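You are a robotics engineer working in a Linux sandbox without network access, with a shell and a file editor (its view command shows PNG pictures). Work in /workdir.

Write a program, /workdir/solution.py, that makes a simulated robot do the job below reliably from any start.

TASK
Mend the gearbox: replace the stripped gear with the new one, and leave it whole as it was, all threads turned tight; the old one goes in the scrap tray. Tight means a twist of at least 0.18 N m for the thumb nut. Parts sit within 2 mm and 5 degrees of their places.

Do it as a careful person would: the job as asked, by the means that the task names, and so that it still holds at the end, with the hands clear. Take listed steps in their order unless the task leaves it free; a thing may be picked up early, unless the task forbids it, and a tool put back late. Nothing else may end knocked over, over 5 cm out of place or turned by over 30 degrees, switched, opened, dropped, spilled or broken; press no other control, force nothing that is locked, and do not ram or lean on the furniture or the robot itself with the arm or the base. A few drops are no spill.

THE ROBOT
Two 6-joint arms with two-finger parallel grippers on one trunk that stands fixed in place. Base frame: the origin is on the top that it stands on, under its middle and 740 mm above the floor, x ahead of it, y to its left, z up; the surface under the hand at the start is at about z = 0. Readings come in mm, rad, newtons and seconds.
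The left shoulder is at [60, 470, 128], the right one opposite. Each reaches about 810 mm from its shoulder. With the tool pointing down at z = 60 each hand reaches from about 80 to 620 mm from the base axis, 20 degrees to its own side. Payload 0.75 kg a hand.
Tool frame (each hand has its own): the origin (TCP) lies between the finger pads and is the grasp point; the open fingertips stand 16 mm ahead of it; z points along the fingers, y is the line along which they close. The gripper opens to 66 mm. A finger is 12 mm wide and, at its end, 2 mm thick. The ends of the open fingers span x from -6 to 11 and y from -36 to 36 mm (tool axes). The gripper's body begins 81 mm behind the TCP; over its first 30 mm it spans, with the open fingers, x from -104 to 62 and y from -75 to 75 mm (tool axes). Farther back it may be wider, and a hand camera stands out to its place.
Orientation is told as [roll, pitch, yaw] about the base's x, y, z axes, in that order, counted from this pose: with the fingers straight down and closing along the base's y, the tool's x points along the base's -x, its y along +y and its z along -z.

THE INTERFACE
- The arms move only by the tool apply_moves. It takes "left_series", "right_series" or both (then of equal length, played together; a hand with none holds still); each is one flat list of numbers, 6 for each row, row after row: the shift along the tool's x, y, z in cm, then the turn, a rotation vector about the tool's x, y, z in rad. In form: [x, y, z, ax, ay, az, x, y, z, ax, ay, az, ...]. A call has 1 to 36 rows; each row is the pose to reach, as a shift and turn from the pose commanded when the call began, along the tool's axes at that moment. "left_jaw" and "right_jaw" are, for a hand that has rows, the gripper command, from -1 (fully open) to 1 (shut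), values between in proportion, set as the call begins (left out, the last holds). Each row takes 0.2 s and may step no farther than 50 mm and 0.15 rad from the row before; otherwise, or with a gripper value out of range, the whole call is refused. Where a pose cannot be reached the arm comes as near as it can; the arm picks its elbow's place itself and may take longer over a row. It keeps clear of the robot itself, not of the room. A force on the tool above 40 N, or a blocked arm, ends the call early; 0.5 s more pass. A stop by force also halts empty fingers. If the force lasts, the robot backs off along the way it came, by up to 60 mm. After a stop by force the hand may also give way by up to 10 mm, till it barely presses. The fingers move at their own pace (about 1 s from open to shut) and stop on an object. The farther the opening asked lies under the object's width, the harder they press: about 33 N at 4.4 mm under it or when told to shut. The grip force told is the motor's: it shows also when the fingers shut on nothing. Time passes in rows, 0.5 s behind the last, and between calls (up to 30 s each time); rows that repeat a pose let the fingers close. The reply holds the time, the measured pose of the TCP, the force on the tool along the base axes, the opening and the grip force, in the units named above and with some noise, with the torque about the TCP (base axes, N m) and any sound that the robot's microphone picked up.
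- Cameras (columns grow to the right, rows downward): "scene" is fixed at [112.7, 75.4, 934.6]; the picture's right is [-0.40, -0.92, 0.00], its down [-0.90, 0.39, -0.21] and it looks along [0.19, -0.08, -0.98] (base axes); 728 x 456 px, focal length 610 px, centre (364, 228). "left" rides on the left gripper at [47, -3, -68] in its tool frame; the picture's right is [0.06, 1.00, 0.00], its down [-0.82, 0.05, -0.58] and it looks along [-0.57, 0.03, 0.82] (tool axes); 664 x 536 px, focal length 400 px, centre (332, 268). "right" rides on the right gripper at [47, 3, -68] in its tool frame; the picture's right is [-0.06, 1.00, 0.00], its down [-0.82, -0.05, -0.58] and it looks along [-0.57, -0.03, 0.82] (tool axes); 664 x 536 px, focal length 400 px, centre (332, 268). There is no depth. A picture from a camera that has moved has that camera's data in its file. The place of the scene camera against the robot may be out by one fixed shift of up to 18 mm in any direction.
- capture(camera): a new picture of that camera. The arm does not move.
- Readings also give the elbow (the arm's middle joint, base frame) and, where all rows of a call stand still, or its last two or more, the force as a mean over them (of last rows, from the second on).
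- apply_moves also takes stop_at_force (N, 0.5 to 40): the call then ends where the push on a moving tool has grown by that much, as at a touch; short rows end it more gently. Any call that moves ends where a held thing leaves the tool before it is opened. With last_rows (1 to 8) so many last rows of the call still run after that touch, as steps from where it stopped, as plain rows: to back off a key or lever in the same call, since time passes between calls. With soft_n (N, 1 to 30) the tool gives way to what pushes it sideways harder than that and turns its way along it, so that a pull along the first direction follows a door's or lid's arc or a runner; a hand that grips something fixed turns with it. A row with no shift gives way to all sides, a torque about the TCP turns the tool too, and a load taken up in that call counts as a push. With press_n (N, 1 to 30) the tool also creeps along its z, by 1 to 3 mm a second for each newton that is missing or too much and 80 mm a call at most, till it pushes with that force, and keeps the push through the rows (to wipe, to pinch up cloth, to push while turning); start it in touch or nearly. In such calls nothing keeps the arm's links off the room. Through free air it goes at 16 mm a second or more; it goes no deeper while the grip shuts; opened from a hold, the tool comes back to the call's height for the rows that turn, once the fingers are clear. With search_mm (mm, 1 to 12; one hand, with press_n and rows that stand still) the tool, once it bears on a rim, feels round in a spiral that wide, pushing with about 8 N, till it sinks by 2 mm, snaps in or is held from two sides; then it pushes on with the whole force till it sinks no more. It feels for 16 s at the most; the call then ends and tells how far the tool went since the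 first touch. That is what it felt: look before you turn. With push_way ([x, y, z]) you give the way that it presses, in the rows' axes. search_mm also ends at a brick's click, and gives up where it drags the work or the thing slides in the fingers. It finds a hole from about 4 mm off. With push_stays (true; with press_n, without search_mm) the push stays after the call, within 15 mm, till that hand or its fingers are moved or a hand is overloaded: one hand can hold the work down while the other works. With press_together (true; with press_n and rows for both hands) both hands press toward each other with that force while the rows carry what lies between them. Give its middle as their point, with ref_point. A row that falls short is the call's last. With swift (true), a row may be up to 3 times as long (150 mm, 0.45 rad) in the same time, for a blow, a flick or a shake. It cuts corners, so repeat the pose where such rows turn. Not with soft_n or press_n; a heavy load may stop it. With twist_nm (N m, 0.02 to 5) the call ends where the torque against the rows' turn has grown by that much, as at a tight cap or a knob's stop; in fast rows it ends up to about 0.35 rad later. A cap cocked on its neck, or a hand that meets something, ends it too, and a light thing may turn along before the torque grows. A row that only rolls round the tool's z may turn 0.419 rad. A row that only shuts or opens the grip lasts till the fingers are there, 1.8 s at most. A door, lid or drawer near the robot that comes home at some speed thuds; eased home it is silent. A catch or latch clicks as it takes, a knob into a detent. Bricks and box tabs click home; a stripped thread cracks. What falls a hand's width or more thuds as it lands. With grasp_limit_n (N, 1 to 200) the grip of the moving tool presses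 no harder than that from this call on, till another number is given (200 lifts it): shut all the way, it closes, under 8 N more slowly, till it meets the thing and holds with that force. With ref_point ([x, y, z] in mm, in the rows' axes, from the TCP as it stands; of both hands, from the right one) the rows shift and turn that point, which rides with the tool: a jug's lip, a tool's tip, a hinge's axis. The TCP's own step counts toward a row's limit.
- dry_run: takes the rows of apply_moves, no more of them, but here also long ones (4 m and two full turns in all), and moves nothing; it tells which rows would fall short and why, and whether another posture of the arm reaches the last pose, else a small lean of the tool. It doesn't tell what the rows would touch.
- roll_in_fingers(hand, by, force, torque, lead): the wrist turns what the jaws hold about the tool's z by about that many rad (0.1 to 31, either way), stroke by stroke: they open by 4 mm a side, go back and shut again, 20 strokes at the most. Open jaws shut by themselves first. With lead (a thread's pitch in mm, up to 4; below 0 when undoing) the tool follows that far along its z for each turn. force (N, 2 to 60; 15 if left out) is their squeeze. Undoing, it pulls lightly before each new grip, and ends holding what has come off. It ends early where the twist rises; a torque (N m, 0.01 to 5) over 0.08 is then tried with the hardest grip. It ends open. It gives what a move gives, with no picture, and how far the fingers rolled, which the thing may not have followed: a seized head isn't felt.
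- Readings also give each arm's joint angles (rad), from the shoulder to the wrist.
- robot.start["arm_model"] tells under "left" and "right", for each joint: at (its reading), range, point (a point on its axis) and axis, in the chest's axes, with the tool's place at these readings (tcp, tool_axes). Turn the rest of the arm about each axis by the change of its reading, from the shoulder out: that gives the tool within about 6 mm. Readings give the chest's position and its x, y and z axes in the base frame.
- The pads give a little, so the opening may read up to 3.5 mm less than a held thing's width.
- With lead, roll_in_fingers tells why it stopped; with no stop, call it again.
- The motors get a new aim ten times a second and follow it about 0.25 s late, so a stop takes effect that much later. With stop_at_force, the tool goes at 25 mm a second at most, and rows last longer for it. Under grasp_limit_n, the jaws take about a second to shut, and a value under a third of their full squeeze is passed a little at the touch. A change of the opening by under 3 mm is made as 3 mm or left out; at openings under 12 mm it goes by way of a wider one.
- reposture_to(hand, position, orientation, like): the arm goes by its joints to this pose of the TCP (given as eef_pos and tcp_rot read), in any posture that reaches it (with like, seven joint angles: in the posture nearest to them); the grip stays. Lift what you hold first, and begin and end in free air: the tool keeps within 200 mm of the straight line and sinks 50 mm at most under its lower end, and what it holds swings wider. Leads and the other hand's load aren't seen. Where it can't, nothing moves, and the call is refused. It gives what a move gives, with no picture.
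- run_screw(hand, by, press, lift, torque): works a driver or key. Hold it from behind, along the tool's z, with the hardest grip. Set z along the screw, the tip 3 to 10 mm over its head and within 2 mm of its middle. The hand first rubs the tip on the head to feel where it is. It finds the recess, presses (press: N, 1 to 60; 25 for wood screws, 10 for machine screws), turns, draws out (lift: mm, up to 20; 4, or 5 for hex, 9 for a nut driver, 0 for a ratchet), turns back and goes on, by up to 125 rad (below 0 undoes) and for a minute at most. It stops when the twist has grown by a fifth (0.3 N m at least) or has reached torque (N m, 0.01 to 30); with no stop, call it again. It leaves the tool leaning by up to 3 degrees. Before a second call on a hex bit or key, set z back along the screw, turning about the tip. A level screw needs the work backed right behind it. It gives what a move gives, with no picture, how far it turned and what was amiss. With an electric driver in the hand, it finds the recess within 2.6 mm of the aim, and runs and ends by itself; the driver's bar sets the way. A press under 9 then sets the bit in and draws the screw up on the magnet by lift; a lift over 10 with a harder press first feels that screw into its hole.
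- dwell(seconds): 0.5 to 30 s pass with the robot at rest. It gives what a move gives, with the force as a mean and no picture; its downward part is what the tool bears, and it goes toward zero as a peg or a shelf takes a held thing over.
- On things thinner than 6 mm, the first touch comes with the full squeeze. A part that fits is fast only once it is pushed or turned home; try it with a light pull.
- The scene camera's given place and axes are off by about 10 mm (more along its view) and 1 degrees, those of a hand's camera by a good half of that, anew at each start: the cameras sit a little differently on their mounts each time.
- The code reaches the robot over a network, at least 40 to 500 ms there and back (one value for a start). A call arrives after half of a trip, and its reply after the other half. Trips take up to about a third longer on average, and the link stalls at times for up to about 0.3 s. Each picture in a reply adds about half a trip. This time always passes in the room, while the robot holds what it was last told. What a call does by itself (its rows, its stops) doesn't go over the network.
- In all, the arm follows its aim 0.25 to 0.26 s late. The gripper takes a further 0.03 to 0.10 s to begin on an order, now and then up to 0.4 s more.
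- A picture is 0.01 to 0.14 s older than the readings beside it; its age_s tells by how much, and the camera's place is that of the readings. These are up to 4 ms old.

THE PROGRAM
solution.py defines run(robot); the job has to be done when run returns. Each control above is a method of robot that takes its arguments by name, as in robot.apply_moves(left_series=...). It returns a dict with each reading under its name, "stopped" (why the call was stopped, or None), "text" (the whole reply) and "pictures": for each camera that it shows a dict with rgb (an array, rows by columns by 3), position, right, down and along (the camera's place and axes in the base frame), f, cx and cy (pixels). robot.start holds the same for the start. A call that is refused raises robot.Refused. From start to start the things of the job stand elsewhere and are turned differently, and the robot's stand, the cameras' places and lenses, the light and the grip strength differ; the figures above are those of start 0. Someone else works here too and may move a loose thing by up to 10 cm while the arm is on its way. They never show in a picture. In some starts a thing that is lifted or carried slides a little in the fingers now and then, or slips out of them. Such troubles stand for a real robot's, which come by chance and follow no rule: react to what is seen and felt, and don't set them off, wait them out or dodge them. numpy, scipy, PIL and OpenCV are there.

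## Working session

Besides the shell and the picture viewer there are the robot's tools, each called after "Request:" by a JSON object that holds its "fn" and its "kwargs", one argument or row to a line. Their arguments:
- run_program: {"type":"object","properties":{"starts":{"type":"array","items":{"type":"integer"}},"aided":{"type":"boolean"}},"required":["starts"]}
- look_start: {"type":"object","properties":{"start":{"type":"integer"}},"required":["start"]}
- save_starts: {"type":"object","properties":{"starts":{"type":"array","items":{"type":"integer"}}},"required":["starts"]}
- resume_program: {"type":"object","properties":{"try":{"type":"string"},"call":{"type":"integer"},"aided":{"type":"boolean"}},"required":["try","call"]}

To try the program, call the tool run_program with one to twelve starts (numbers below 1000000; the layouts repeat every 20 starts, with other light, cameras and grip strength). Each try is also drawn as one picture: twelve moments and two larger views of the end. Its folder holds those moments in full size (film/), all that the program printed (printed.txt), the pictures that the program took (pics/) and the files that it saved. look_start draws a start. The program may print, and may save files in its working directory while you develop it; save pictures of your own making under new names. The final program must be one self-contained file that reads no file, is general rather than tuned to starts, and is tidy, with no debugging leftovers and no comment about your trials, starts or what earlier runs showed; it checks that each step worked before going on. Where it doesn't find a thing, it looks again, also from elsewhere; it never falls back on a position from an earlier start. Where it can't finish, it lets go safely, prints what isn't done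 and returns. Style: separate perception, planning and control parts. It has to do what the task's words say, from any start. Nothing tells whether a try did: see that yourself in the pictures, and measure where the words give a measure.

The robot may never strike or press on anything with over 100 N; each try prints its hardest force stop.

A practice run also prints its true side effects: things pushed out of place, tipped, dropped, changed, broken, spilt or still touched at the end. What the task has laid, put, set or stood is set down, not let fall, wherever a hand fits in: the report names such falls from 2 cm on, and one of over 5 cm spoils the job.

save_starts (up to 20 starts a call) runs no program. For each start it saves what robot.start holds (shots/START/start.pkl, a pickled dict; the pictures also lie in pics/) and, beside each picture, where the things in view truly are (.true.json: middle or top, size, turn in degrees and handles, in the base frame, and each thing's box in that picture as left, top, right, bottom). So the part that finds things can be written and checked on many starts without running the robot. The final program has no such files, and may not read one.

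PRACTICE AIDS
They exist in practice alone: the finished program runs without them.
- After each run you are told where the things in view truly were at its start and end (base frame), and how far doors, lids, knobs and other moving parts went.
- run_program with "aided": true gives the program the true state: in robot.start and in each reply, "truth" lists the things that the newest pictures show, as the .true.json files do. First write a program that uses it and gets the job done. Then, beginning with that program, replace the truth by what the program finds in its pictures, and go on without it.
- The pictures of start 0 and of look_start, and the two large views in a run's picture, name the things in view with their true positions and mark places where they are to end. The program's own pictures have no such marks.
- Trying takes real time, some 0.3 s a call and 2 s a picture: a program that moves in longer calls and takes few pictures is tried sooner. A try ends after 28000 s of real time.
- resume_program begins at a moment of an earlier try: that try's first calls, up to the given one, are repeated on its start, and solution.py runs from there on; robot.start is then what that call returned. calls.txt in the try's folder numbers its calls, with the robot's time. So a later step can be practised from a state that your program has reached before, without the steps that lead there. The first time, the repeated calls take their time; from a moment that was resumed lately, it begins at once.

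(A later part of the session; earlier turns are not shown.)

```bash
cd /workdir; cat src/70_job.py
```

```text
# =====================================================================
# The job
# =====================================================================

class Hands:
    """What the hands can do with one part: look for it, pick it up, lay it down, fit it on."""
    SURVEY = {"right": ((320, -20, 10), (330, -200, 10)), "left": ((320, 60, 10), (300, 270, 10))}
    PECKS = ((0, 0), (0, 0), (0, 0), (1, 0), (-1, 0), (0, 1), (0, -1), (1.3, 1.3), (-1.3, -1.3), (1.3, -1.3), (-1.3, 1.3))

    def __init__(self, robot):
        self.bench = Bench(robot.start)
        self.planner = Planner(self.bench)
        self.arms = {side: Arm(robot, side, self.bench.calibration) for side in SIDES}
        self.seat_known = {side: self.bench.see_fingers(Picture(robot.start["pictures"][side], side), arm.opening)
                           for side, arm in self.arms.items()}
        self.arm = self.arms["left"]
        self.nut_seats = {}     # the height at which each nut was seen while it was still tight

    @property
    def held(self):
        return next((part for part in self.bench.parts if part.grip is not None), None)

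    def use(self, side):
        """Make this arm the working one, after the other has gone out of its way."""
        if self.arm.side != side:
            self.rest()
            self.arm = self.arms[side]
        return self.arm

    def rest(self):
        self.travel(self.planner.rest_pose(self.arm.side))

    def clear_of_bench(self, tool):
        """A pose raised, if need be, until the hand and its load pass over the gearbox."""
        part = self.held
        return at_height(tool, max(tool[2, 3], CLEAR_HEIGHT + hang(tool, part, part and part.grip)))

    def rise(self, pace=20):
        """Go straight up until the hand and its load are clear of the gearbox."""
        arm, part = self.arm, self.held
        start, clear = arm.tool, self.clear_of_bench(arm.tool)
        if start[2, 3] < clear[2, 3] - 6:
            arm.move(clear, pace, free=False)
        if not arm.in_step:
            arm.regain_step()
        if part and arm.tool[2, 3] < clear[2, 3] - 12:
            arm.move(start, 5, free=False)
            self.let_go(part)
            part.lost = part.astray = True
            raise Setback(f"the {part.name} is caught")

    def travel(self, target, **options):
        """Go to a pose by a way that is clear of everything on the bench."""
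        clear = self.clear_of_bench(target)
        self.rise()
        self.arm.move(clear, 45, rest=2, **options)
        if target[2, 3] < clear[2, 3]:
            self.arm.move(target, 25, rest=2)

    def look_from(self, tool):
        with suppress(OutOfReach):
            self.travel(tool, opening=None if self.held else Arm.FULL_OPENING)
        picture = self.arm.look()
        if not self.seat_known[picture.side] and not self.held:
            self.seat_known[picture.side] = self.bench.see_fingers(picture.uncovered(), self.arm.opening)
        return self.bench.aim_picture(picture)

    def look_at(self, side, point, distance, twist=0.0):
        self.use(side)
        return self.look_from(self.planner.viewpoint(side, np.asarray(point, float), distance, twist))

    def look_near(self, point, distance, twist=0.0):
        """Look at a point with the nearer hand, and take the gearbox's measure too if it is close by."""
        picture = self.look_at(self.planner.nearest_side(point), point, distance, twist)
        if self.bench.over_gearbox(pose(point), 60):
            self.bench.see_gearbox(picture)
        return picture

    def survey(self):
        """Find the gearbox, calibrate both arms on it, and map the bench."""
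        bench, pictures, found = self.bench, [], False
        for side, points in self.SURVEY.items():
            for point in points:
                pictures.append(self.look_at(side, point, 380))
                found |= bench.see_gearbox(pictures[-1]) if found else bench.see_gearbox(pictures[-1], 260, np.pi)
            if not found:
                self.find_gearbox()
                found = True
            end, good = STUDS[SIDES.index(side)], 0
            for share, distance, twist in ((0, 260, 0), (0.5, 200, 1.1), (0.5, 200, -1.1), (0.8, 180, -2.3 * np.sign(end)),
                                           (0, 220, 0.5), (0, 220, -0.5), (0.5, 240, 1.7), (0.5, 240, -1.7)):
                if good < 4:
                    pictures.append(self.look_at(side, carry(bench.gearbox, (share * end, 0, 70)), distance, twist))
                    good += bench.see_gearbox(pictures[-1])
            if good < 3:
                raise Setback(f"the {side} camera does not make out the gearbox")
        bench.map_ground(pictures)
        for part in (bench.new, bench.tray):
            bench.find_lying(pictures, part, 450)
        self.planner.reserve_room()

    def search_points(self, middle):
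        """Points to look at: where a thing was, round about there, and then the whole bench."""
        middle = np.r_[middle[:2], BOARD_TOP]
        near = [(middle, 300, 0.0), (middle, 300, 1.5), (middle, 300, -1.5)]
        near += [(middle + 110 * way, 330, 0.0) for way in (Y, -X, -Y, X)]
        return near + [(np.array([x, y, BOARD_TOP]), 380, 0.0) for y in (350, 180, 30, -30, -180, -350) for x in (220, 380)]

    def find_gearbox(self):
        for point, distance, twist in self.search_points(self.bench.gearbox[:3, 3]):
            side = self.arm.side if self.held else self.planner.nearest_side(point)
            if self.bench.see_gearbox(self.look_at(side, point, distance, twist), 300, np.pi):
                return
        raise Setback("the gearbox is not to be seen")

    def find(self, part):
        """Look for a lost part until it is seen."""
        bench, pictures, tried = self.bench, [], []
        for point, distance, twist in self.search_points(part.place[:3, 3]):
            pictures.append(self.look_near(point, distance, twist))
            if part.kind is TRAY:
                if bench.find_lying(pictures[-1:], part, np.linalg.norm(point - part.place[:3, 3]) + 200):
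                    return
            elif len(pictures) >= 3:
                for guess in bench.guess_poses(pictures[-3:], part, point, 90)[:3]:
                    middle = part.kind.middle_of(guess)
                    if sum(np.linalg.norm(middle - other) < 20 for other in tried) < 2:
                        tried.append(middle)
                        if self.examine(part, middle):
                            return
        raise Setback(f"the {part.name} is not to be seen")

    def examine(self, part, point):
        """Look closely, from three sides, whether and how a part lies at a point."""
        bench = self.bench
        pictures = [self.look_near(point, 200, twist) for twist in (-1.8, 0, 1.8)]
        if bench.over_gearbox(pose(point)) and sum(bench.see_seated(picture, part) for picture in pictures) > 1:
            part.seated, part.place, part.lost = True, None, False
            part.astray &= part.kind is not NUT
            return True
        return any(bench.see_astray(pictures, part, guess) for guess in bench.guess_poses(pictures, part, point, 20)[:1])

    def sight_gearbox(self, needed=True):
        """Measure the gearbox, and what is held, from where the hand is."""
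        picture, part = self.arm.look(), self.held
        if part and not self.bench.see_held(picture, part) and needed:
            raise Setback(f"the {part.name} cannot be made out in the fingers")
        before = self.bench.gearbox
        if not self.bench.see_gearbox(picture) and needed and self.bench.gearbox_in_view(picture):
            self.find_gearbox()
            raise Setback("the gearbox was not where it had been")
        if np.abs(change_between(before, self.bench.gearbox) * (1, 1, 1, 100, 100, 100)).max() > 10:
            raise Setback("the gearbox has been moved")
        return picture

    def sight_part(self, part, sigma):
        """Measure a part that is to be picked up; search the picture if it is not where it was."""
        if part.seated:
            self.sight_gearbox()
            return
        picture, before = self.arm.look(), part.place
        if not self.bench.see_lying(picture, part, sigma):
            if part.astray or not self.bench.find_lying([picture], part, 140):
                part.lost = True
                raise Setback(f"the {part.name} is not where it was")
        if np.linalg.norm(part.place[:3, 3] - before[:3, 3]) > 5 * sigma:
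            raise Setback(f"the {part.name} has been moved")

    def close_in(self, part, grip, tool):
        """Bring the open fingers round a part, looking on the way down."""
        def grasp_pose(height):
            target = holding(part, self.bench.pose_of(part), grip, tool)
            return shifted(target, height * (Z if part.seated else -target[:3, 2]))

        self.bench.calibration.gearbox_moved(1.0)
        self.travel(grasp_pose(60 if part.seated else 100), opening=grip_opening(part.kind, grip))
        self.sight_part(part, 4)
        self.arm.move(grasp_pose(28), 20, rest=2)
        self.sight_part(part, 2.5)
        self.arm.move(grasp_pose(0), 8)
        self.arm.settle(grasp_pose(0))
        if self.arm.miss(grasp_pose(0)) > 3:
            raise Setback(f"the fingers did not get round the {part.name}")

    def reach_for(self, part):
        """Bring the open fingers of the hand that suits best round a part."""
        side, grip, _ = self.planner.choose_grasp(part)
        self.use(side)
        self.close_in(part, grip, self.planner.tool_at_part(side, part, grip)[1])

    def draw_near(self):
        """Slide the gearbox a little, by its bar, if a nut is at the end of the arms' reach."""
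        bench, slide = self.bench, self.planner.choose_slide()
        if slide is None:
            return
        self.reach_for(bench.bar)
        self.arm.grasp(BAR.width)
        start = self.arm.tool
        try:
            self.arm.move(shifted(start, slide + 4 * unit(slide)), 3, free=False)
            self.arm.release(BAR.width + 20)
        finally:
            bench.calibration.put_gearbox(self.arm.tool @ inverse(start) @ bench.gearbox)
            bench.calibration.gearbox_moved(5.0)
        self.find_gearbox()

    def take_hold(self, part, where):
        """Note that the fingers have shut on a part at where."""
        part.grip = inverse(self.arm.tool) @ where
        part.grip[1, 3] -= part.kind.middle_of(part.grip)[1]
        part.seated, part.place = False, None

    def pick_up(self, part, side, grip):
        arm, seated = self.use(side), part.seated
        self.close_in(part, grip, self.planner.tool_at_part(side, part, grip)[1])
        if seated and part.kind is NUT:
            self.take_hold(part, self.unscrew(part))
        else:
            arm.grasp(grip_width(part.kind, grip))
            self.take_hold(part, self.bench.pose_of(part))
        if part.astray and not seated:
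            arm.move(arm.tool @ pose(-20 * Z), 5, free=False)
        self.rise(5 if seated or part.astray else 15)
        self.bench.calibration.gearbox_moved(1.5 * (seated or part.astray))
        if not self.bench.see_held(arm.look(), part):
            raise Setback(f"the {part.name} cannot be made out in the fingers")

    def hand_over(self, part):
        """Hold a part out, underside first in the fingers, for the other hand to take it from its top."""
        giver, taker = self.arm, self.arms[other_side(self.arm.side)]
        offer, take = self.planner.choose_meeting(giver.side, part)
        self.travel(offer)
        self.bench.see_held(giver.look(), part)
        keeper, where = giver, giver.tool @ part.grip
        self.arm, part.place, part.grip, part.astray = taker, where, None, True
        try:
            self.close_in(part, grip_for(part.kind, 0), take)
            taker.grasp(part.kind.width)
            keeper, where = taker, part.place
        finally:
            self.arm = self.arms[other_side(keeper.side)]
            with suppress(Setback):
                self.arm.release(Arm.FULL_OPENING if keeper is taker else part.kind.width + 20)
                self.arm.move(self.arm.tool @ pose(-100 * Z), 15, free=False)
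                self.rest()
            self.arm, part.lost = keeper, False
            self.take_hold(part, where)
        if not self.bench.see_held(taker.look(), part):
            raise Setback(f"the {part.name} cannot be made out in the fingers")

    def let_go(self, part):
        """Open the fingers and note where the part then is."""
        part.place, part.grip, part.astray = self.arm.tool @ part.grip, None, False
        self.arm.release(min(self.arm.opening + 16, Arm.FULL_OPENING))

    def lower_onto(self, part, where, tool):
        """Lower the held part from just above until it rests at where, let it go and draw back."""
        arm = self.arm
        target = holding(part, where, footing(part.grip), tool)
        for depth in (3, 6, 9, 12, 15):
            arm.move(shifted(target, -depth * Z), 4, free=False)
            height = arm.tool[2, 3] - target[2, 3]
            if height > 1.8 - depth:
                break
        if height > 4.5:
            raise Setback(f"something is in the way under the {part.name}")
        self.let_go(part)
        part.place = at_height(levelled(part.place), min(part.place[2, 3], where[2, 3] + 2))
        arm.move(shifted(arm.tool, 45 * Z), 15, rest=2)
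        if not self.bench.see_lying(arm.look(), part, 2.5):
            part.lost = True
            raise Setback(f"the {part.name} is not where it was laid")

    def tip_down(self, part):
        """Set a part that is held from the side on the edge of its underside, from where it tips upright."""
        nearest = grip_for(part.kind, np.clip(lean_of(part.grip), -0.6, 0.6))
        spot, tool = self.planner.choose_spot(self.arm.side, part, nearest, self.arm.tool)
        tool = at_height(tool, spot[2, 3] + hang(tool, part, part.grip))
        self.travel(shifted(tool, 20 * Z))
        self.arm.move(tool, 4, free=False)
        self.let_go(part)
        part.lost = True
        self.arm.move(self.arm.tool @ pose(-40 * Z), 10, free=False)

    def lay_aside(self, part, next_side=None):
        if abs(lean_of(part.grip)) > UNDERNEATH:
            self.hand_over(part)
        if abs(lean_of(part.grip)) > SIDEWAYS:
            self.tip_down(part)
            return
        where = self.arm.tool @ part.grip
        spot, tool = self.planner.choose_spot(self.arm.side, part, footing(part.grip), where, next_side)
        self.travel(shifted(tool, 25 * Z))
        self.bench.see_held(self.arm.look(), part)
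        try:
            self.lower_onto(part, spot, tool)
        except Setback:
            self.bench.block(spot)
            raise

    def lay_in_tray(self, part):
        bench, side, tray = self.bench, self.arm.side, self.bench.tray
        sideways = 0.42 if side == "left" else -0.42
        picture = self.look_from(self.planner.viewpoint(side, tray.place[:3, 3], 270, ray=(-0.25, sideways, 0.87)))
        bench.find_lying([picture], tray, 140)
        tool = self.planner.tool_at_tray(side, part, part.grip)[1]
        self.travel(shifted(tool, 45 * Z))
        picture = self.arm.look()
        bench.see_held(picture, part)
        if not bench.see_lying(picture, tray, 3):
            tray.lost = True
            raise Setback("the scrap tray is not where it was")
        floor = flat_pose(*tray.place[:2, 3], BOARD_TOP + TRAY_FLOOR)
        self.arm.move(shifted(holding(part, floor, part.grip, tool), 12 * Z), 12)
        self.lower_onto(part, floor, tool)

    def fit_on(self, part):
        """Thread the held part onto its pin or studs and lower it as far as it goes by itself."""
        bench, arm = self.bench, self.arm
        entry = STUD_TOP if part.kind in (BAR, NUT) else PIN_TOP
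        bottom = part.seat[2, 3] + THREAD_LENGTH * (part.kind is NUT)
        cost, tool = self.planner.tool_at_seat(arm.side, part, part.grip)
        if not cost < self.planner.TOO_HARD:
            raise Setback(f"the {part.name} sits too askew in the fingers")

        def over(height, offset=(0, 0)):
            return holding(part, bench.gearbox @ shifted(at_height(part.seat, height), (*offset, 0)), part.grip, tool)

        def highest():
            ends = np.outer((-1, 1), X) * (STUDS[1] if part.kind is BAR else 0)
            return carry(arm.tool @ part.grip, ends)[:, 2].max()

        bench.calibration.gearbox_moved(1.0)
        for aside in (0, 55, -55):
            self.travel(over(CLEAR_HEIGHT, (0, aside)))
            if bench.gearbox_in_view(self.sight_gearbox()):
                break
        if aside:
            self.travel(over(CLEAR_HEIGHT))
        for offset in self.PECKS:
            arm.move(over(entry + 4, offset), 8)
            arm.settle(over(entry + 4, offset), 1.0)
            self.sight_gearbox()
            arm.settle(over(entry + 4, offset), 0.5)
            arm.move(over(entry - 8, offset), 2, free=False)
            bench.calibration.gearbox_moved(0.5)
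            self.sight_gearbox(needed=False)
            if highest() < entry - 4:
                break
            arm.move(shifted(arm.tool, 6 * Z), 4, free=False)
        else:
            raise Setback(f"the {part.name} does not go on")
        arm.move(over(bottom - 2.5), 4, free=False)
        self.let_go(part)
        part.seated = True
        bench.calibration.gearbox_moved(1.0)
        if part.kind is not NUT:
            self.check_seat(part)
        part.place = None

    def check_seat(self, part):
        """Draw back from a part that has been fitted, and see that it sits."""
        self.arm.move(shifted(self.arm.tool, 40 * Z), 15, rest=2)
        if not self.bench.see_seated(self.sight_gearbox(needed=False), part):
            part.seated, part.lost = False, True
            raise Setback(f"the {part.name} does not sit in its place")

    # Threads. The wrist turns the nut in strokes, and between them the open fingers go back and are centred anew.

    STROKE, TIGHT = 2.9, 0.21

    def regrip(self, nut, angle):
        """Take the nut on its stud with the wrist at this angle; tell how high it stands over its seat."""
        bench, arm, grip = self.bench, self.arm, grip_for(NUT, 0)
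        if abs(angle - arm.roll_angle) > 0.1:
            arm.roll(angle - arm.roll_angle)
        arm.wait(1)
        bench.calibration.gearbox_moved(1.0)
        picture = self.sight_gearbox(needed=False)
        seat = bench.pose_of(nut)
        where = bench.fit_part(picture, nut, shifted(seat, THREAD_LENGTH / 2 * Z), (1.5, 1.5, 3, 0.01, 0.01, 0.01))
        if where is None:
            nut.seated, nut.place, nut.lost = False, seat, True
            raise Setback(f"the {nut.name} cannot be made out on its stud")
        target = holding(nut, levelled(where), grip, arm.tool)
        arm.settle(target)
        if arm.miss(target) > 3:
            raise Setback(f"the fingers did not get round the {nut.name}")
        arm.grasp(NUT.width)
        return where[2, 3] - self.nut_seats.setdefault(nut, np.clip(where[2, 3], seat[2, 3] - 2, seat[2, 3] + 2))

    def unscrew(self, nut):
        """Turn the nut until it is well off its thread, and tell its pose; the fingers end shut on it."""
        spare = 0
        for _ in range(16):
            spare += self.regrip(nut, self.STROKE) > THREAD_LENGTH - 1.3
            self.arm.roll(-2 * self.STROKE)
            if spare == 2:
                return shifted(self.bench.pose_of(nut), THREAD_LENGTH * Z)
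            self.arm.release(NUT.width + 16)
        raise Setback(f"the {nut.name} does not come loose")

    def screw_down(self, nut):
        """Turn a nut that stands on its stud down to its seat, slowly toward the end, and tighten it."""
        arm, heights = self.arm, []
        for _ in range(16):
            heights.append(self.regrip(nut, -self.STROKE))
            if len(heights) > 3 and heights[-1] > max(heights[-4] - 1.0, 1.0):
                break
            near = heights[-1] < 2 * THREAD_PITCH
            stopped = not arm.roll(2 * self.STROKE, 1.5 * THREAD_PITCH, 0.17 if near else 0.4, twist_nm=0.12)
            arm.release(NUT.width + 16)
            if near and (stopped or heights[-1] < 0) and self.tighten(nut) > self.TIGHT:
                return
        raise Setback(f"the {nut.name} does not turn tight")

    def tighten(self, nut):
        """Turn the seated nut on in small steps; tell the twist that it took, less the wrist's own friction."""
        arm = self.arm

        def twist_after_step():
            arm.roll(0.05)
            return arm.twist

        arm.roll(-self.STROKE - arm.roll_angle)
        friction = np.mean([twist_after_step() for _ in range(7)][1:])
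        height = self.regrip(nut, arm.roll_angle)
        twists, best = [0.0] * 3, 0.0
        while best < self.TIGHT + 0.06 and len(twists) < 33:
            twists.append(twist_after_step() - friction)
            best = max(best, np.mean(twists[-3:]))
        arm.release(NUT.width + 16)
        return best if height < 1.5 * THREAD_PITCH else 0.0


class Job(Hands):
    """The steps in their order. Each is tried again from whatever state a setback has left."""

    def recover(self):
        """Get the working hand into free air, and note what has become of its load."""
        arm, part = self.arm, self.held
        arm.load = None
        if part:
            arm.wait(5)
            if arm.opening > 8.5:       # more than a pin
                arm.load = arm.opening
            else:
                part.place, part.grip, part.lost, part.astray = arm.tool @ part.grip, None, True, True
        if not self.held:
            arm.wait(3, opening=max(arm.opening + 12, 36))
        self.rise(8)
        self.bench.calibration.gearbox_moved(3.0)

    def persist(self, step, *arguments, tries=7):
        """Do a step, and again after a setback; tell whether it worked in the end."""
        for attempt in range(tries):
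            try:
                if attempt:
                    self.recover()
                step(*arguments)
                return True
            except (Setback, np.linalg.LinAlgError) as setback:
                print(f"Setback: {setback}.")
        return False

    def retrieve(self, part):
        """Bring a part that is lost, has fallen or is still in the hand to a spot where it lies well."""
        for _ in range(3):
            if part.lost:
                self.find(part)
            if part.astray and part.grip is None:
                side, grip = self.planner.choose_rescue(part)
                try:
                    self.pick_up(part, side, grip)
                finally:
                    part.lost = part.place is not None
            if part.grip is not None:
                self.lay_aside(part)
            if not part.lost:
                return
        raise Setback(f"the {part.name} does not come to lie upright")

    def fetch(self, part, tool_at_goal=None):
        """Get a part into the hand that can take it to its goal, by way of a spot that both reach if need be."""
        for _ in range(3):
            side, grip, next_side = self.planner.choose_grasp(part, tool_at_goal)
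            self.pick_up(part, side, grip)
            if not next_side:
                return
            self.lay_aside(part, next_side)
        raise Setback(f"the {part.name} cannot be passed on")

    def take_out(self, part):
        self.retrieve(part)
        if part.seated:
            if part.kind is NUT:
                self.draw_near()
            self.fetch(part)
            self.lay_aside(part)

    def scrap(self, part):
        self.retrieve(part)
        if self.bench.tray.lost:
            self.find(self.bench.tray)
        if not self.bench.in_tray(part):
            self.fetch(part, self.planner.tool_at_tray)
            self.lay_in_tray(part)

    def put_in(self, part):
        self.retrieve(part)
        if part.kind is NUT:
            self.draw_near()
        if not part.seated:
            self.fetch(part, self.planner.tool_at_seat)
            self.fit_on(part)
        elif part.kind is NUT:
            self.reach_for(part)
        if part.kind is NUT:
            self.screw_down(part)

    def inspect(self):
        """See that the bar and its nuts hold the gears in, and that the stripped gear still lies in the tray."""
        bench = self.bench
        for part in (*bench.nuts[::-1], bench.bar):
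            pictures = (self.look_near(bench.pose_of(part)[:3, 3], 150, twist) for twist in (0.0, 1.5, -1.5))
            if not any(bench.see_seated(picture, part) for picture in pictures):
                raise Setback(f"the {part.name} is not seen in its place")
        if not bench.old.lost and bench.old.grip is None:
            bench.old.lost = not bench.see_lying(self.look_near(bench.old.place[:3, 3], 200), bench.old, 4)
        self.scrap(bench.old)

    def withdraw(self):
        """Lay down what is still held, and draw the hand clear."""
        self.recover()
        if self.held:
            self.lay_aside(self.held)
        self.rest()

    def abandon(self):
        """Lower what is held until it touches something, let go of it and draw the hand clear."""
        part = self.held
        if part:
            with suppress(Setback):
                self.arm.move(at_height(self.arm.tool, hang(self.arm.tool, part, part.grip)), 4, free=False, stop_at_force=15)
            self.let_go(part)
        self.rest()

    def steps(self):
        bench = self.bench
        yield "look the bench over", self.survey, ()
        for part in (*bench.nuts, bench.bar, bench.red, bench.blue):
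            yield f"take the {part.name} off", self.take_out, (part,)
        yield "put the stripped gear in the scrap tray", self.scrap, (bench.old,)
        for part in (bench.new, bench.blue, bench.red, bench.bar, *bench.nuts):
            yield f"fit the {part.name}", self.put_in, (part,)
        yield "check the work", self.inspect, ()

    def run(self):
        steps = list(self.steps())
        for done, (_, step, arguments) in enumerate(steps):
            if not self.persist(step, *arguments):
                print("Not done: " + "; ".join(name for name, _, _ in steps[done:]) + ".")
                break
        if not self.persist(self.withdraw, tries=3):
            self.persist(self.abandon, tries=2)


def run(robot):
    Job(robot).run()
```

```bash
cd /workdir; cat src/50_control.py src/60_plan.py
```

```text
# =====================================================================
# Control
# =====================================================================

class Setback(Exception):
    """A step did not work."""


class OutOfReach(Setback):
    """A move fell short."""


def numbers(values):
    return [round(float(v), 5) for v in np.ravel(values)]


class Slack:
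    """Where soft joints come to rest: off their command by sag, and short of it by friction.

    What the sag model leaves over, and the friction, are learnt from each free move.
    """
    SAG = np.array([0, 42, 32, 35, 0, 0]) * 1e-6        # rad for each mm of lever
    FRICTION = np.array([5, 13, 8, 2, 3, 7]) * 1e-3

    def __init__(self):
        self.offset, self.friction = np.zeros(6), self.FRICTION.copy()
        self.doubt = np.array([spread(0.4 * f, 0.3 * f) for f in self.FRICTION])

    def middle(self, rates):
        return self.offset - self.SAG * rates[2]

    def learn(self, lag, way, travel):
        """Take in each joint's lag behind its middle after it was driven this way (0: not driven)."""
        for j, friction in enumerate(self.FRICTION):
            self.doubt[j] += spread(0.2 * friction, 0.12 * friction) * min(0.02 + travel / 150, 1.0)
            sense = np.array([1.0, -way[j]])
            surprise = lag[j] + way[j] * self.friction[j]
            if way[j] and abs(surprise) < friction + 0.006:
                gain = self.doubt[j] @ sense / (sense @ self.doubt[j] @ sense + 0.001 ** 2)
                self.offset[j] += gain[0] * surprise
                self.friction[j] = np.clip(self.friction[j] + gain[1] * surprise, 0.3 * friction, 2.5 * friction)
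                self.doubt[j] -= np.outer(gain, sense @ self.doubt[j])


class Arm:
    """One arm, steered by where its tool truly is, with commands that allow for the joints' slack."""
    WEIGHTS = np.array([1, 1, 0.6, 45, 45, 60])         # what a miss in each direction counts, in mm
    LEVERS = np.array([420, 420, 380, 200, 200, 60])    # how far each joint moves the tool, roughly
    FULL_OPENING = 66.0

    def __init__(self, robot, side, calibration):
        self.robot, self.side, self.calibration = robot, side, calibration
        self.chain, self.slack = calibration.chains[side], Slack()
        self.joints = self.chain.at.copy()
        self.load = None        # the opening to be read while something is held
        self._read(robot.start)
        self._lose_step()

    @property
    def tool(self):
        return self.calibration.tool(self.side, self.joints)

    @property
    def opening(self):
        return self.reply[self.side + "_gripper_width"]

    @property
    def twist(self):
        """The torque that resists a forward roll of the tool."""
        return -float(self.tool[:3, 2] @ self.reply[self.side + "_ft_torque"])

    @property
    def roll_angle(self):
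        return self.joints[5] * self.chain.roll_way

    def holds(self, width):
        return abs(self.opening - width) < 4

    def _read(self, reply):
        before, self.reply = self.joints, reply
        seed = np.array(reply[self.side + "_joint angles"])[self.chain.used]
        self.joints = self.chain.solve(read_pose(reply, self.side), seed)
        self.calibration.arm_moved(self.side, np.abs(self.joints - before) @ self.LEVERS)

    def _command_for(self, goal, way):
        return goal + way * self.slack.friction - self.slack.middle(self.chain.forward(goal)[1])

    def _aim_for(self, goal, way=0):
        return self.chain.forward(self._command_for(goal, way))[0]

    def _lose_step(self):
        """The aim is no longer known exactly; go on from a guess."""
        self.aim, self.in_step = self.chain.forward(self.joints)[0], False

    def _order(self, control, **arguments):
        try:
            self._read(control(**arguments))
        except self.robot.Refused as refusal:
            raise Setback(f"the {self.side} arm refused a move ({refusal})") from refusal

    def regain_step(self):
        """In free air, give the aim anew in absolute terms."""
        aim, like = self._aim_for(self.joints), np.zeros(7)
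        like[self.chain.used] = self.joints
        values = numbers(pose_numbers(aim))
        self._order(self.robot.reposture_to, hand=self.side, position=values[:3], orientation=values[3:],
                    like=numbers(like))
        self.aim, self.in_step = aim, True

    def _send(self, rows, opening=None, **options):
        """Play rows (mm and rad) from the present aim; tell whether they all ran."""
        order = {self.side + "_series": numbers(np.array(rows) / (10, 10, 10, 1, 1, 1)), **options}
        if opening is not None:
            order[self.side + "_jaw"] = float(np.clip(1 - 2 * opening / self.FULL_OPENING, -1, 1))
        self._order(self.robot.apply_moves, **order)
        self.aim = self.aim @ change(rows[-1])
        stopped, short = self.reply["stopped"], "out of reach" in self.reply["text"]
        if stopped or short:
            self._lose_step()
        if self.load and not self.holds(self.load):
            raise Setback("the part slipped out of the fingers")
        if stopped and "twist_nm" not in options:
            raise Setback(f"the {self.side} arm was stopped: {stopped}")
        if short:
            raise OutOfReach(f"the {self.side} arm fell short of its goal")
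        return not stopped

    def _play(self, aims, **options):
        path = []
        for before, aim in zip([self.aim] + aims, aims):
            step = change_between(before, aim)
            count = int(max(np.linalg.norm(step[:3]) / 48, np.linalg.norm(step[3:]) / 0.145)) + 1
            path += [before @ change(step * k / count) for k in range(1, count + 1)]
        return all(self._send([change_between(self.aim, aim) for aim in path[first:first + 36]], **options)
                   for first in range(0, len(path), 36))

    def _line(self, goal, pace):
        """Readings along a straight line to the goal's readings, easing in and out."""
        start, end = self.chain.forward(self.joints)[0], self.chain.forward(goal)[0]
        length = np.linalg.norm(end[:3, 3] - start[:3, 3])
        swing = max(np.abs(goal - self.joints).max(), np.linalg.norm(change_between(start, end)[3:]))
        count = int(np.ceil(1.4 * max(length / pace, swing / 0.125) + 1e-6))
        path = []
        for time in np.arange(1, count + 1) / count:
            share = 0.2 * time + 0.8 * time * time * (3 - 2 * time)
            seed = self.joints + share * (goal - self.joints)
            place = start[:3, 3] + share * (end[:3, 3] - start[:3, 3])
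            path.append(self.chain.solve(pose(place, self.chain.forward(seed)[0][:3, :3]), seed))
        return path

    def _follow(self, path, free=True, rest=1, **options):
        """Drive the joints along a path of readings. In free air, learn from where they end."""
        start, anchor, way, aims = self.joints, self.joints.copy(), np.zeros(6), []
        for joints in path:
            driven = np.abs(joints - anchor) * self.LEVERS > 0.25
            way[driven], anchor[driven] = np.sign(joints - anchor)[driven], joints[driven]
            aims.append(self._aim_for(np.where(way, joints, anchor), way))
        if self._play(aims + aims[-1:] * rest, **options) and free and self.in_step:
            lag = self.joints - np.where(way, path[-1], anchor) - way * self.slack.friction
            pushed = np.where(way, way, -np.sign(lag) * (np.abs(lag) > self.slack.friction))
            self.slack.learn(lag, pushed, np.abs(self.joints - start) @ self.LEVERS)

    def move(self, target, pace=35.0, **options):
        """Take the tool along a straight line to a true pose, at most pace mm in a row."""
        self._follow(self._line(self.calibration.joints(self.side, target), pace), **options)

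    def nudge(self, target, **options):
        """Make a small correction, with the wrist alone where that does about as well."""
        rates = self.chain.forward(self.joints)[1] * self.WEIGHTS[:, None]
        wanted = rates @ (self.calibration.joints(self.side, target, self.joints) - self.joints)
        choices = []
        for large in product((False, True), repeat=3):
            used, step = np.array([*large, True, True, True]), np.zeros(6)
            step[used] = np.linalg.lstsq(rates[:, used], wanted, rcond=None)[0]
            choices.append((np.sum((rates @ step - wanted) ** 2) + 0.3 * sum(large), step))
        step = min(choices, key=lambda choice: choice[0])[1]
        self._follow([self.joints + step] * 2, **options)

    def miss(self, target):
        """By how much the tool is off a true pose, turns counted as mm."""
        step = adjoint(pose(axes=target[:3, :3])) @ change_between(target, self.tool)
        return np.linalg.norm(step * self.WEIGHTS)

    def settle(self, target, within=0.7, tries=6):
        """In free air, close in on a true pose."""
        for _ in range(tries):
            if self.miss(target) < within:
                break
            self.nudge(target)

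    def relax(self, **options):
        """Stop pushing: aim for where the tool is."""
        self._play([self._aim_for(self.joints)], **options)

    def wait(self, rows=5, **options):
        self._send([np.zeros(6)] * rows, **options)

    def grasp(self, width):
        here = self.tool
        self.relax()
        self.settle(here, 2.0)
        self.wait(4, opening=0)
        if not self.holds(width):
            raise Setback(f"the fingers closed to {self.opening:.1f} mm, not to {width:.1f} mm")
        self.load = self.opening

    def release(self, opening):
        self.load = None
        if self.in_step:
            self.relax()
        self.wait(3, opening=opening)
        if not self.in_step:
            self.regain_step()

    def roll(self, angle, advance=0.0, pace=0.4, **options):
        """Turn the hand about its own axis and advance it along that axis; tell whether it turned all the way."""
        count = int(np.ceil(abs(angle) / pace))
        rows = [np.r_[0, 0, advance, 0, 0, angle] * k / count for k in range(1, count + 1)]
        return self._send([np.r_[row[:5], wrapped(row[5])] for row in rows], **options)

    def look(self):
        picture = Picture(self.robot.capture(camera=self.side)["pictures"][self.side], self.side, self.joints)
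        picture.camera = self.calibration.camera(self.side, self.joints)
        picture.cover_fingers(self.calibration.mount(self.side), self.opening)
        return picture


# =====================================================================
# Planning
# =====================================================================

CLEAR_HEIGHT = 122.0            # whatever is above this passes over the gearbox
MEETING = (290.0, 0.0, 280.0)   # where one hand takes a part from the other
ANY_TURN = np.arange(16) * np.pi / 8
USUAL_LEANS = (0, -0.15, 0.15, -0.3, 0.3)
WIDE_LEANS = (-0.45, 0.45, -0.6, 0.6)
STEEP_LEANS = (-1.3, 1.3, -1.57, 1.57, -2.0, 2.0, -2.3, 2.3, -2.6, 2.6, -2.9, 2.9, np.pi)
SIDEWAYS, UNDERNEATH = 1.0, 1.8     # the leans from which a grip counts as one from the side, or from below


def other_side(side):
    return SIDES[1 - SIDES.index(side)]


def excess(amount, scale):
    """A cost that grows with the square of an amount, once that is above zero."""
    return (np.maximum(amount, 0) / scale) ** 2


def grip_for(kind, lean):
    """A part's pose in the tool frame when the hand leans this much about its closing line."""
    if abs(lean) < SIDEWAYS:
        height, overlap = kind.tip_height + 7 * (np.cos(lean) + abs(np.sin(lean))), 7
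    else:
        height, overlap = kind.waist, min(kind.size[2] - kind.waist - 1.5 + 4 * abs(np.sin(lean)), 7)
    return inverse(pose(height * Z, turn(lean * Y) @ TOOL_DOWN) @ pose((overlap - FINGERTIP) * Z))


def lean_of(grip):
    return np.arctan2(grip[0, 2], -grip[2, 2])


def grip_width(kind, grip):
    return kind.width if abs(lean_of(grip)) < SIDEWAYS else kind.rim_width


def grip_opening(kind, grip):
    return min(grip_width(kind, grip) + 20, Arm.FULL_OPENING)


def holding(part, where, grip, like):
    """The tool's pose that has a part at where. A round part leaves the tool facing as like does."""
    return (turned_like(where, like @ grip) if part.kind.teeth else where) @ inverse(grip)


def footing(grip):
    """A grip as it would be if the part reached a little lower than the hand does, in case it does not."""
    lowest = carry(inverse(grip), hand_points(20, 30)[0])[:, 2].min()
    return grip @ pose(min(lowest - 1.0, 0) * Z)


def hang(tool, part=None, grip=None):
    """How far the hand, or the part held with this grip, reaches below the TCP."""
    points = hand_points(20, 30)[0]
    if grip is not None:
        points = np.vstack([points, carry(grip, part.kind.wire[0])])
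    return -(points @ tool[2, :3]).min()


class Planner:
    """Chooses hands, grasps, viewpoints and spots, by a cost that grows near the limits of reach and room."""
    TOO_HARD = 100.0

    def __init__(self, bench):
        self.bench, self.chains = bench, bench.calibration.chains
        self.relay, self.reserved = flat_pose(150, 0), {}

    def strain(self, side, tool):
        chain = self.chains[side]
        stretch = chain.stretch(tool)
        if stretch > 600:
            return np.inf
        joints = chain.posture(tool)
        if np.any(joints < chain.limits[:, 0] + 0.12) or np.any(joints > chain.limits[:, 1] - 0.12):
            return np.inf
        wrist = excess(0.55 - joints[4], 0.05) + excess(abs(joints[3]) - 2.0, 0.15) + 0.15 * joints[5] ** 2
        trunk = excess(80 - chain.wrist(tool)[0], 6)
        return excess(stretch - 555, 12) + excess(260 - stretch, 20) + wrist + trunk

    def crowding(self, tool, part, grip):
        """How near the hand, with its fingers round a part, comes to the ground and to other things."""
        points, margins = hand_points(grip_width(part.kind, grip), grip_opening(part.kind, grip))
        points = carry(tool, points)
        low = points[:, 2] < CLEAR_HEIGHT
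        if not low.any():
            return 0.0
        ground = min(BOARD_TOP, carry(tool @ grip, part.kind.wire[0])[:, 2].min())
        gaps = np.min([points[low, 2] - ground] + [solid.gaps(points[low]) for solid in self.bench.solids(part)], axis=0)
        return excess(1 - (gaps / margins[low]).min(), 1 / 6)

    def best_tool(self, side, part, where, grip, turns):
        """Of the ways to have a part at where, turned about its own axis, the easiest: its cost and tool pose."""
        if part.kind.teeth:
            grip = turned_like(grip, pose())
        best = np.inf, where @ inverse(grip)
        for angle in turns:
            tool = where @ flat_pose(0, 0, 0, angle) @ inverse(grip)
            cost = excess(np.pi - tilt_of(tool) - 0.3, 0.12)
            if cost < min(best[0], self.TOO_HARD):
                above = at_height(tool, CLEAR_HEIGHT + hang(tool, part, grip))
                cost += max(self.strain(side, tool), self.strain(side, above))
                if cost < best[0]:
                    best = min(best, (cost + self.crowding(tool, part, grip), tool), key=lambda option: option[0])
        return best

    def tool_at_spot(self, side, part, grip, spot):
        return self.best_tool(side, part, spot, grip, ANY_TURN if part.kind.teeth else (0,))

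    def tool_at_seat(self, side, part, grip):
        return self.best_tool(side, part, self.bench.gearbox @ part.seat, grip, (0, np.pi) if part.kind.teeth else (0,))

    def tool_at_tray(self, side, part, grip):
        return self.tool_at_spot(side, part, grip, flat_pose(*self.bench.tray.place[:2, 3], BOARD_TOP + TRAY_FLOOR))

    def tool_at_part(self, side, part, grip):
        return self.tool_at_seat(side, part, grip) if part.seated else self.tool_at_spot(side, part, grip, part.place)

    def grips(self, part, leans=USUAL_LEANS):
        """The grips that a part can be held with, each with a cost for its lean."""
        return [(grip_for(part.kind, lean) @ flat_pose(0, 0, 0, flip), min((lean / 0.1) ** 2, 40))
                for lean in leans for flip in ((0,) if part.kind.teeth else (0, np.pi))]

    def ease(self, side, part, spot):
        """The cost of the best grasp that this hand has on a part at a spot."""
        return min(cost + self.tool_at_spot(side, part, grip, spot)[0] for grip, cost in self.grips(part))

    def choose_grasp(self, part, tool_at_goal=None):
        """The hand and the grip to fetch a part with; and the hand to pass it on to, if that is needed."""
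        def costs(tool_at, ways):
            return np.array([tool_at(side, part, grip)[0] for side, grip, _ in ways])

        def tool_at_relay(side, part, grip):
            return self.tool_at_spot(side, part, grip, self.relay)

        ways = [(side, grip, cost) for side in SIDES for grip, cost in self.grips(part)]
        leaning = np.array([cost for _, _, cost in ways])
        awry = np.where((leaning > 0) & (part.kind is NUT), np.inf, 0)
        fetch = leaning + costs(self.tool_at_part, ways) + (awry if part.seated else 0)
        total, next_side = fetch, None
        if tool_at_goal:
            bring, relay = costs(tool_at_goal, ways) + awry, costs(tool_at_relay, ways)
            first, second = fetch + relay, leaning + relay + bring
            total = fetch + bring
            if first.min() + second.min() + 8 < total.min():
                total, next_side = first, ways[second.argmin()][0]
        if not total.min() < self.TOO_HARD:
            raise Setback(f"the {part.name} is out of reach")
        return *ways[total.argmin()][:2], next_side

    def choose_rescue(self, part):
        """The hand and the grip for a part that may lie anywhere and any way up."""
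        leans = USUAL_LEANS + WIDE_LEANS + (STEEP_LEANS if part.kind.teeth else ())
        cost, side, grip = min(((cost / 4 + self.tool_at_part(side, part, grip)[0], side, grip)
                                for side in SIDES for grip, cost in self.grips(part, leans)),
                               key=lambda option: option[0])
        if not cost < self.TOO_HARD:
            raise Setback(f"the {part.name} lies where no hand gets at it")
        return side, grip

    def choose_meeting(self, side, part):
        """The poses of this hand and the other as they meet on the held part in mid-air, their fingers crosswise."""
        options, across = [], (X if side == "right" else -X)
        for lean, roll, cross in product(np.arange(0.9, 1.9, 0.22), ANY_TURN, (-np.pi / 2, np.pi / 2)):
            offer = pose(MEETING, turn(lean * across) @ TOOL_DOWN @ turn(roll * Z))
            take = offer @ turned_like(part.grip, pose()) @ flat_pose(0, 0, 0, cross) @ inverse(grip_for(part.kind, 0))
            cost = sum(self.strain(hand, tool @ pose(-back * Z))
                       for hand, tool in ((side, offer), (other_side(side), take)) for back in (0, 100))
            options.append((cost + (take[2, 2] - offer[2, 2]) ** 2, offer, take))
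        cost, offer, take = min(options, key=lambda option: option[0])
        if not cost < self.TOO_HARD:
            raise Setback(f"the hands cannot meet on the {part.name}")
        return offer, take

    def spots(self, part, sides, near):
        """Bare, level spots for a part, as poses with costs; those first that suit these hands and lie near."""
        bench = self.bench
        grid = level_grid(bench.XS, bench.YS, 0.0)
        local = np.abs(carry(inverse(bench.gearbox), grid))
        ahead = grid[..., 0] - bench.gearbox[0, 3]
        bare = (bench.housing_gaps() > 7) & ((bench.levels == BOARD_TOP) | (ahead < -60))
        taken = [(other.kind, other.place) for other in bench.parts
                 if other is not part and other.place is not None and not other.lost]
        if len(sides) == 1:
            taken += [(other.kind, spot) for other, spot in self.reserved.items() if other is not part]
        for kind, place in taken:
            offsets = np.abs(carry(inverse(place), grid + place[2, 3] * Z))
            bare &= np.any(offsets[..., :2] > np.maximum(np.add(kind.size[:2], 4), 24), axis=-1)
        cost = np.linalg.norm(grid[..., :2] - near[:2, 3], axis=-1) / 100 + 1.5 * (bench.levels == 0)
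        cost += excess(110 - np.hypot(np.maximum(local[..., 0] - 94, 0), local[..., 1]), 15)
        cost += excess(ahead - 20, 35) + excess(170 - grid[..., 0], 25)
        for side in sides:
            away = np.linalg.norm((grid - self.chains[side].shoulder)[..., :2], axis=-1)
            cost += excess(away - 460, 40) + excess(280 - away, 30)
        around = level_grid(*[np.arange(-126, 127, 3.0)] * 2, 0.0)
        found = []
        for swing in (0.0,) if part.kind.teeth else np.arange(-8, 8) * np.pi / 16:
            yaw = yaw_of(near) + swing
            room = (np.linalg.norm(around, axis=-1) < max(part.kind.size[0] + 8, 32) if part.kind.teeth
                    else np.all(np.abs(around @ turn(yaw * Z))[..., :2] < np.add(part.kind.size[:2], (8, 14)), axis=-1))
            fits = sum(cv2.erode(np.uint8(bare & (bench.levels == level)), np.uint8(room), borderValue=0)
                       for level in (0.0, BOARD_TOP))
            costs = np.where(fits, cost + 0.3 * abs(swing), np.inf)
            for _ in range(16):
                i, j = np.unravel_index(costs.argmin(), costs.shape)
                if np.isfinite(costs[i, j]):
                    found.append((costs[i, j], flat_pose(bench.XS[i], bench.YS[j], bench.levels[i, j], yaw)))
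                costs[max(i - 7, 0):i + 7, max(j - 7, 0):j + 7] = np.inf
        return sorted(found, key=lambda entry: entry[0])[:16]

    def choose_spot(self, side, part, grip, near, next_side=None):
        """Where a hand lays a part down, maybe for the other to take it up: the spot and the tool's pose."""
        best = self.TOO_HARD, None, None
        for cost, spot in self.spots(part, {side, next_side or side}, near):
            if cost < best[0]:
                effort, tool = self.tool_at_spot(side, part, grip, spot)
                cost += effort + (self.ease(next_side, part, spot) if next_side else 0)
                best = min(best, (cost, spot, tool), key=lambda option: option[0])
        if best[1] is None:
            self.reserved = {}
            raise Setback(f"there is no room to lay the {part.name} down")
        return best[1:]

    def reserve_room(self):
        """Set room aside for passing a gear from hand to hand, and for the bar, before small parts take it."""
        bench = self.bench
        options = [(cost + sum(self.ease(side, bench.old, spot) for side in SIDES), spot)
                   for cost, spot in self.spots(bench.old, SIDES, bench.gearbox)[:6]]
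        self.relay = min(options, key=lambda option: option[0], default=(0, self.relay))[1]
        self.reserved = {bench.old: self.relay}
        side, grip, _ = self.choose_grasp(bench.bar)
        self.reserved[bench.bar] = self.choose_spot(side, bench.bar, grip, bench.pose_of(bench.bar))[0]

    def choose_slide(self):
        """The slide over bare board that the gearbox needs to bring its farther nut within easy reach, if any."""
        bench, needs = self.bench, []
        for nut in bench.nuts:
            tool = bench.gearbox @ nut.seat @ inverse(grip_for(NUT, 0))
            chain = self.chains[self.nearest_side(tool[:3, 3])]
            needs.append((chain.stretch(tool) - 550, unit((chain.shoulder - tool[:3, 3]) * (1, 1, 0))))
        need, way = max(needs, key=lambda entry: entry[0])
        unknown = (bench.housing_gaps() > 12) & (bench.levels != BOARD_TOP)
        slides = (length * way for length in np.arange(min(need, 35), 10, -5) if need > 18)
        return next((slide for slide in slides if np.sum(unknown & (bench.housing_gaps(slide) < 6)) < 8), None)

    def viewpoint(self, side, point, distance, twist=0.0, ray=(-0.34, 0, 0.94)):
        """A tool pose whose camera has the point at this distance along a ray (tool axes), leaning as reach demands."""
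        chain, camera = self.chains[side], self.bench.calibration.mount(side)[:3, 3]
        away = unit((point - chain.shoulder) * (1, 1, 0))
        upright = turn((np.arctan2(away[1], away[0]) + twist) * Z) @ TOOL_DOWN
        for lean in np.arange(0, 0.9, 0.05):
            axes = turn(lean * np.cross(away, Z)) @ upright
            tool = pose(point - axes @ (camera + distance * np.array(ray)), axes)
            tool = at_height(tool, max(tool[2, 3], CLEAR_HEIGHT + 35))
            if chain.stretch(tool) < 565:
                break
        return tool

    def nearest_side(self, point):
        return min(SIDES, key=lambda side: np.linalg.norm(point - self.chains[side].shoulder))

    def rest_pose(self, side):
        return pose(self.chains[side].shoulder * (1, 0.8, 1) + (200, 0, 150), TOOL_DOWN)
```

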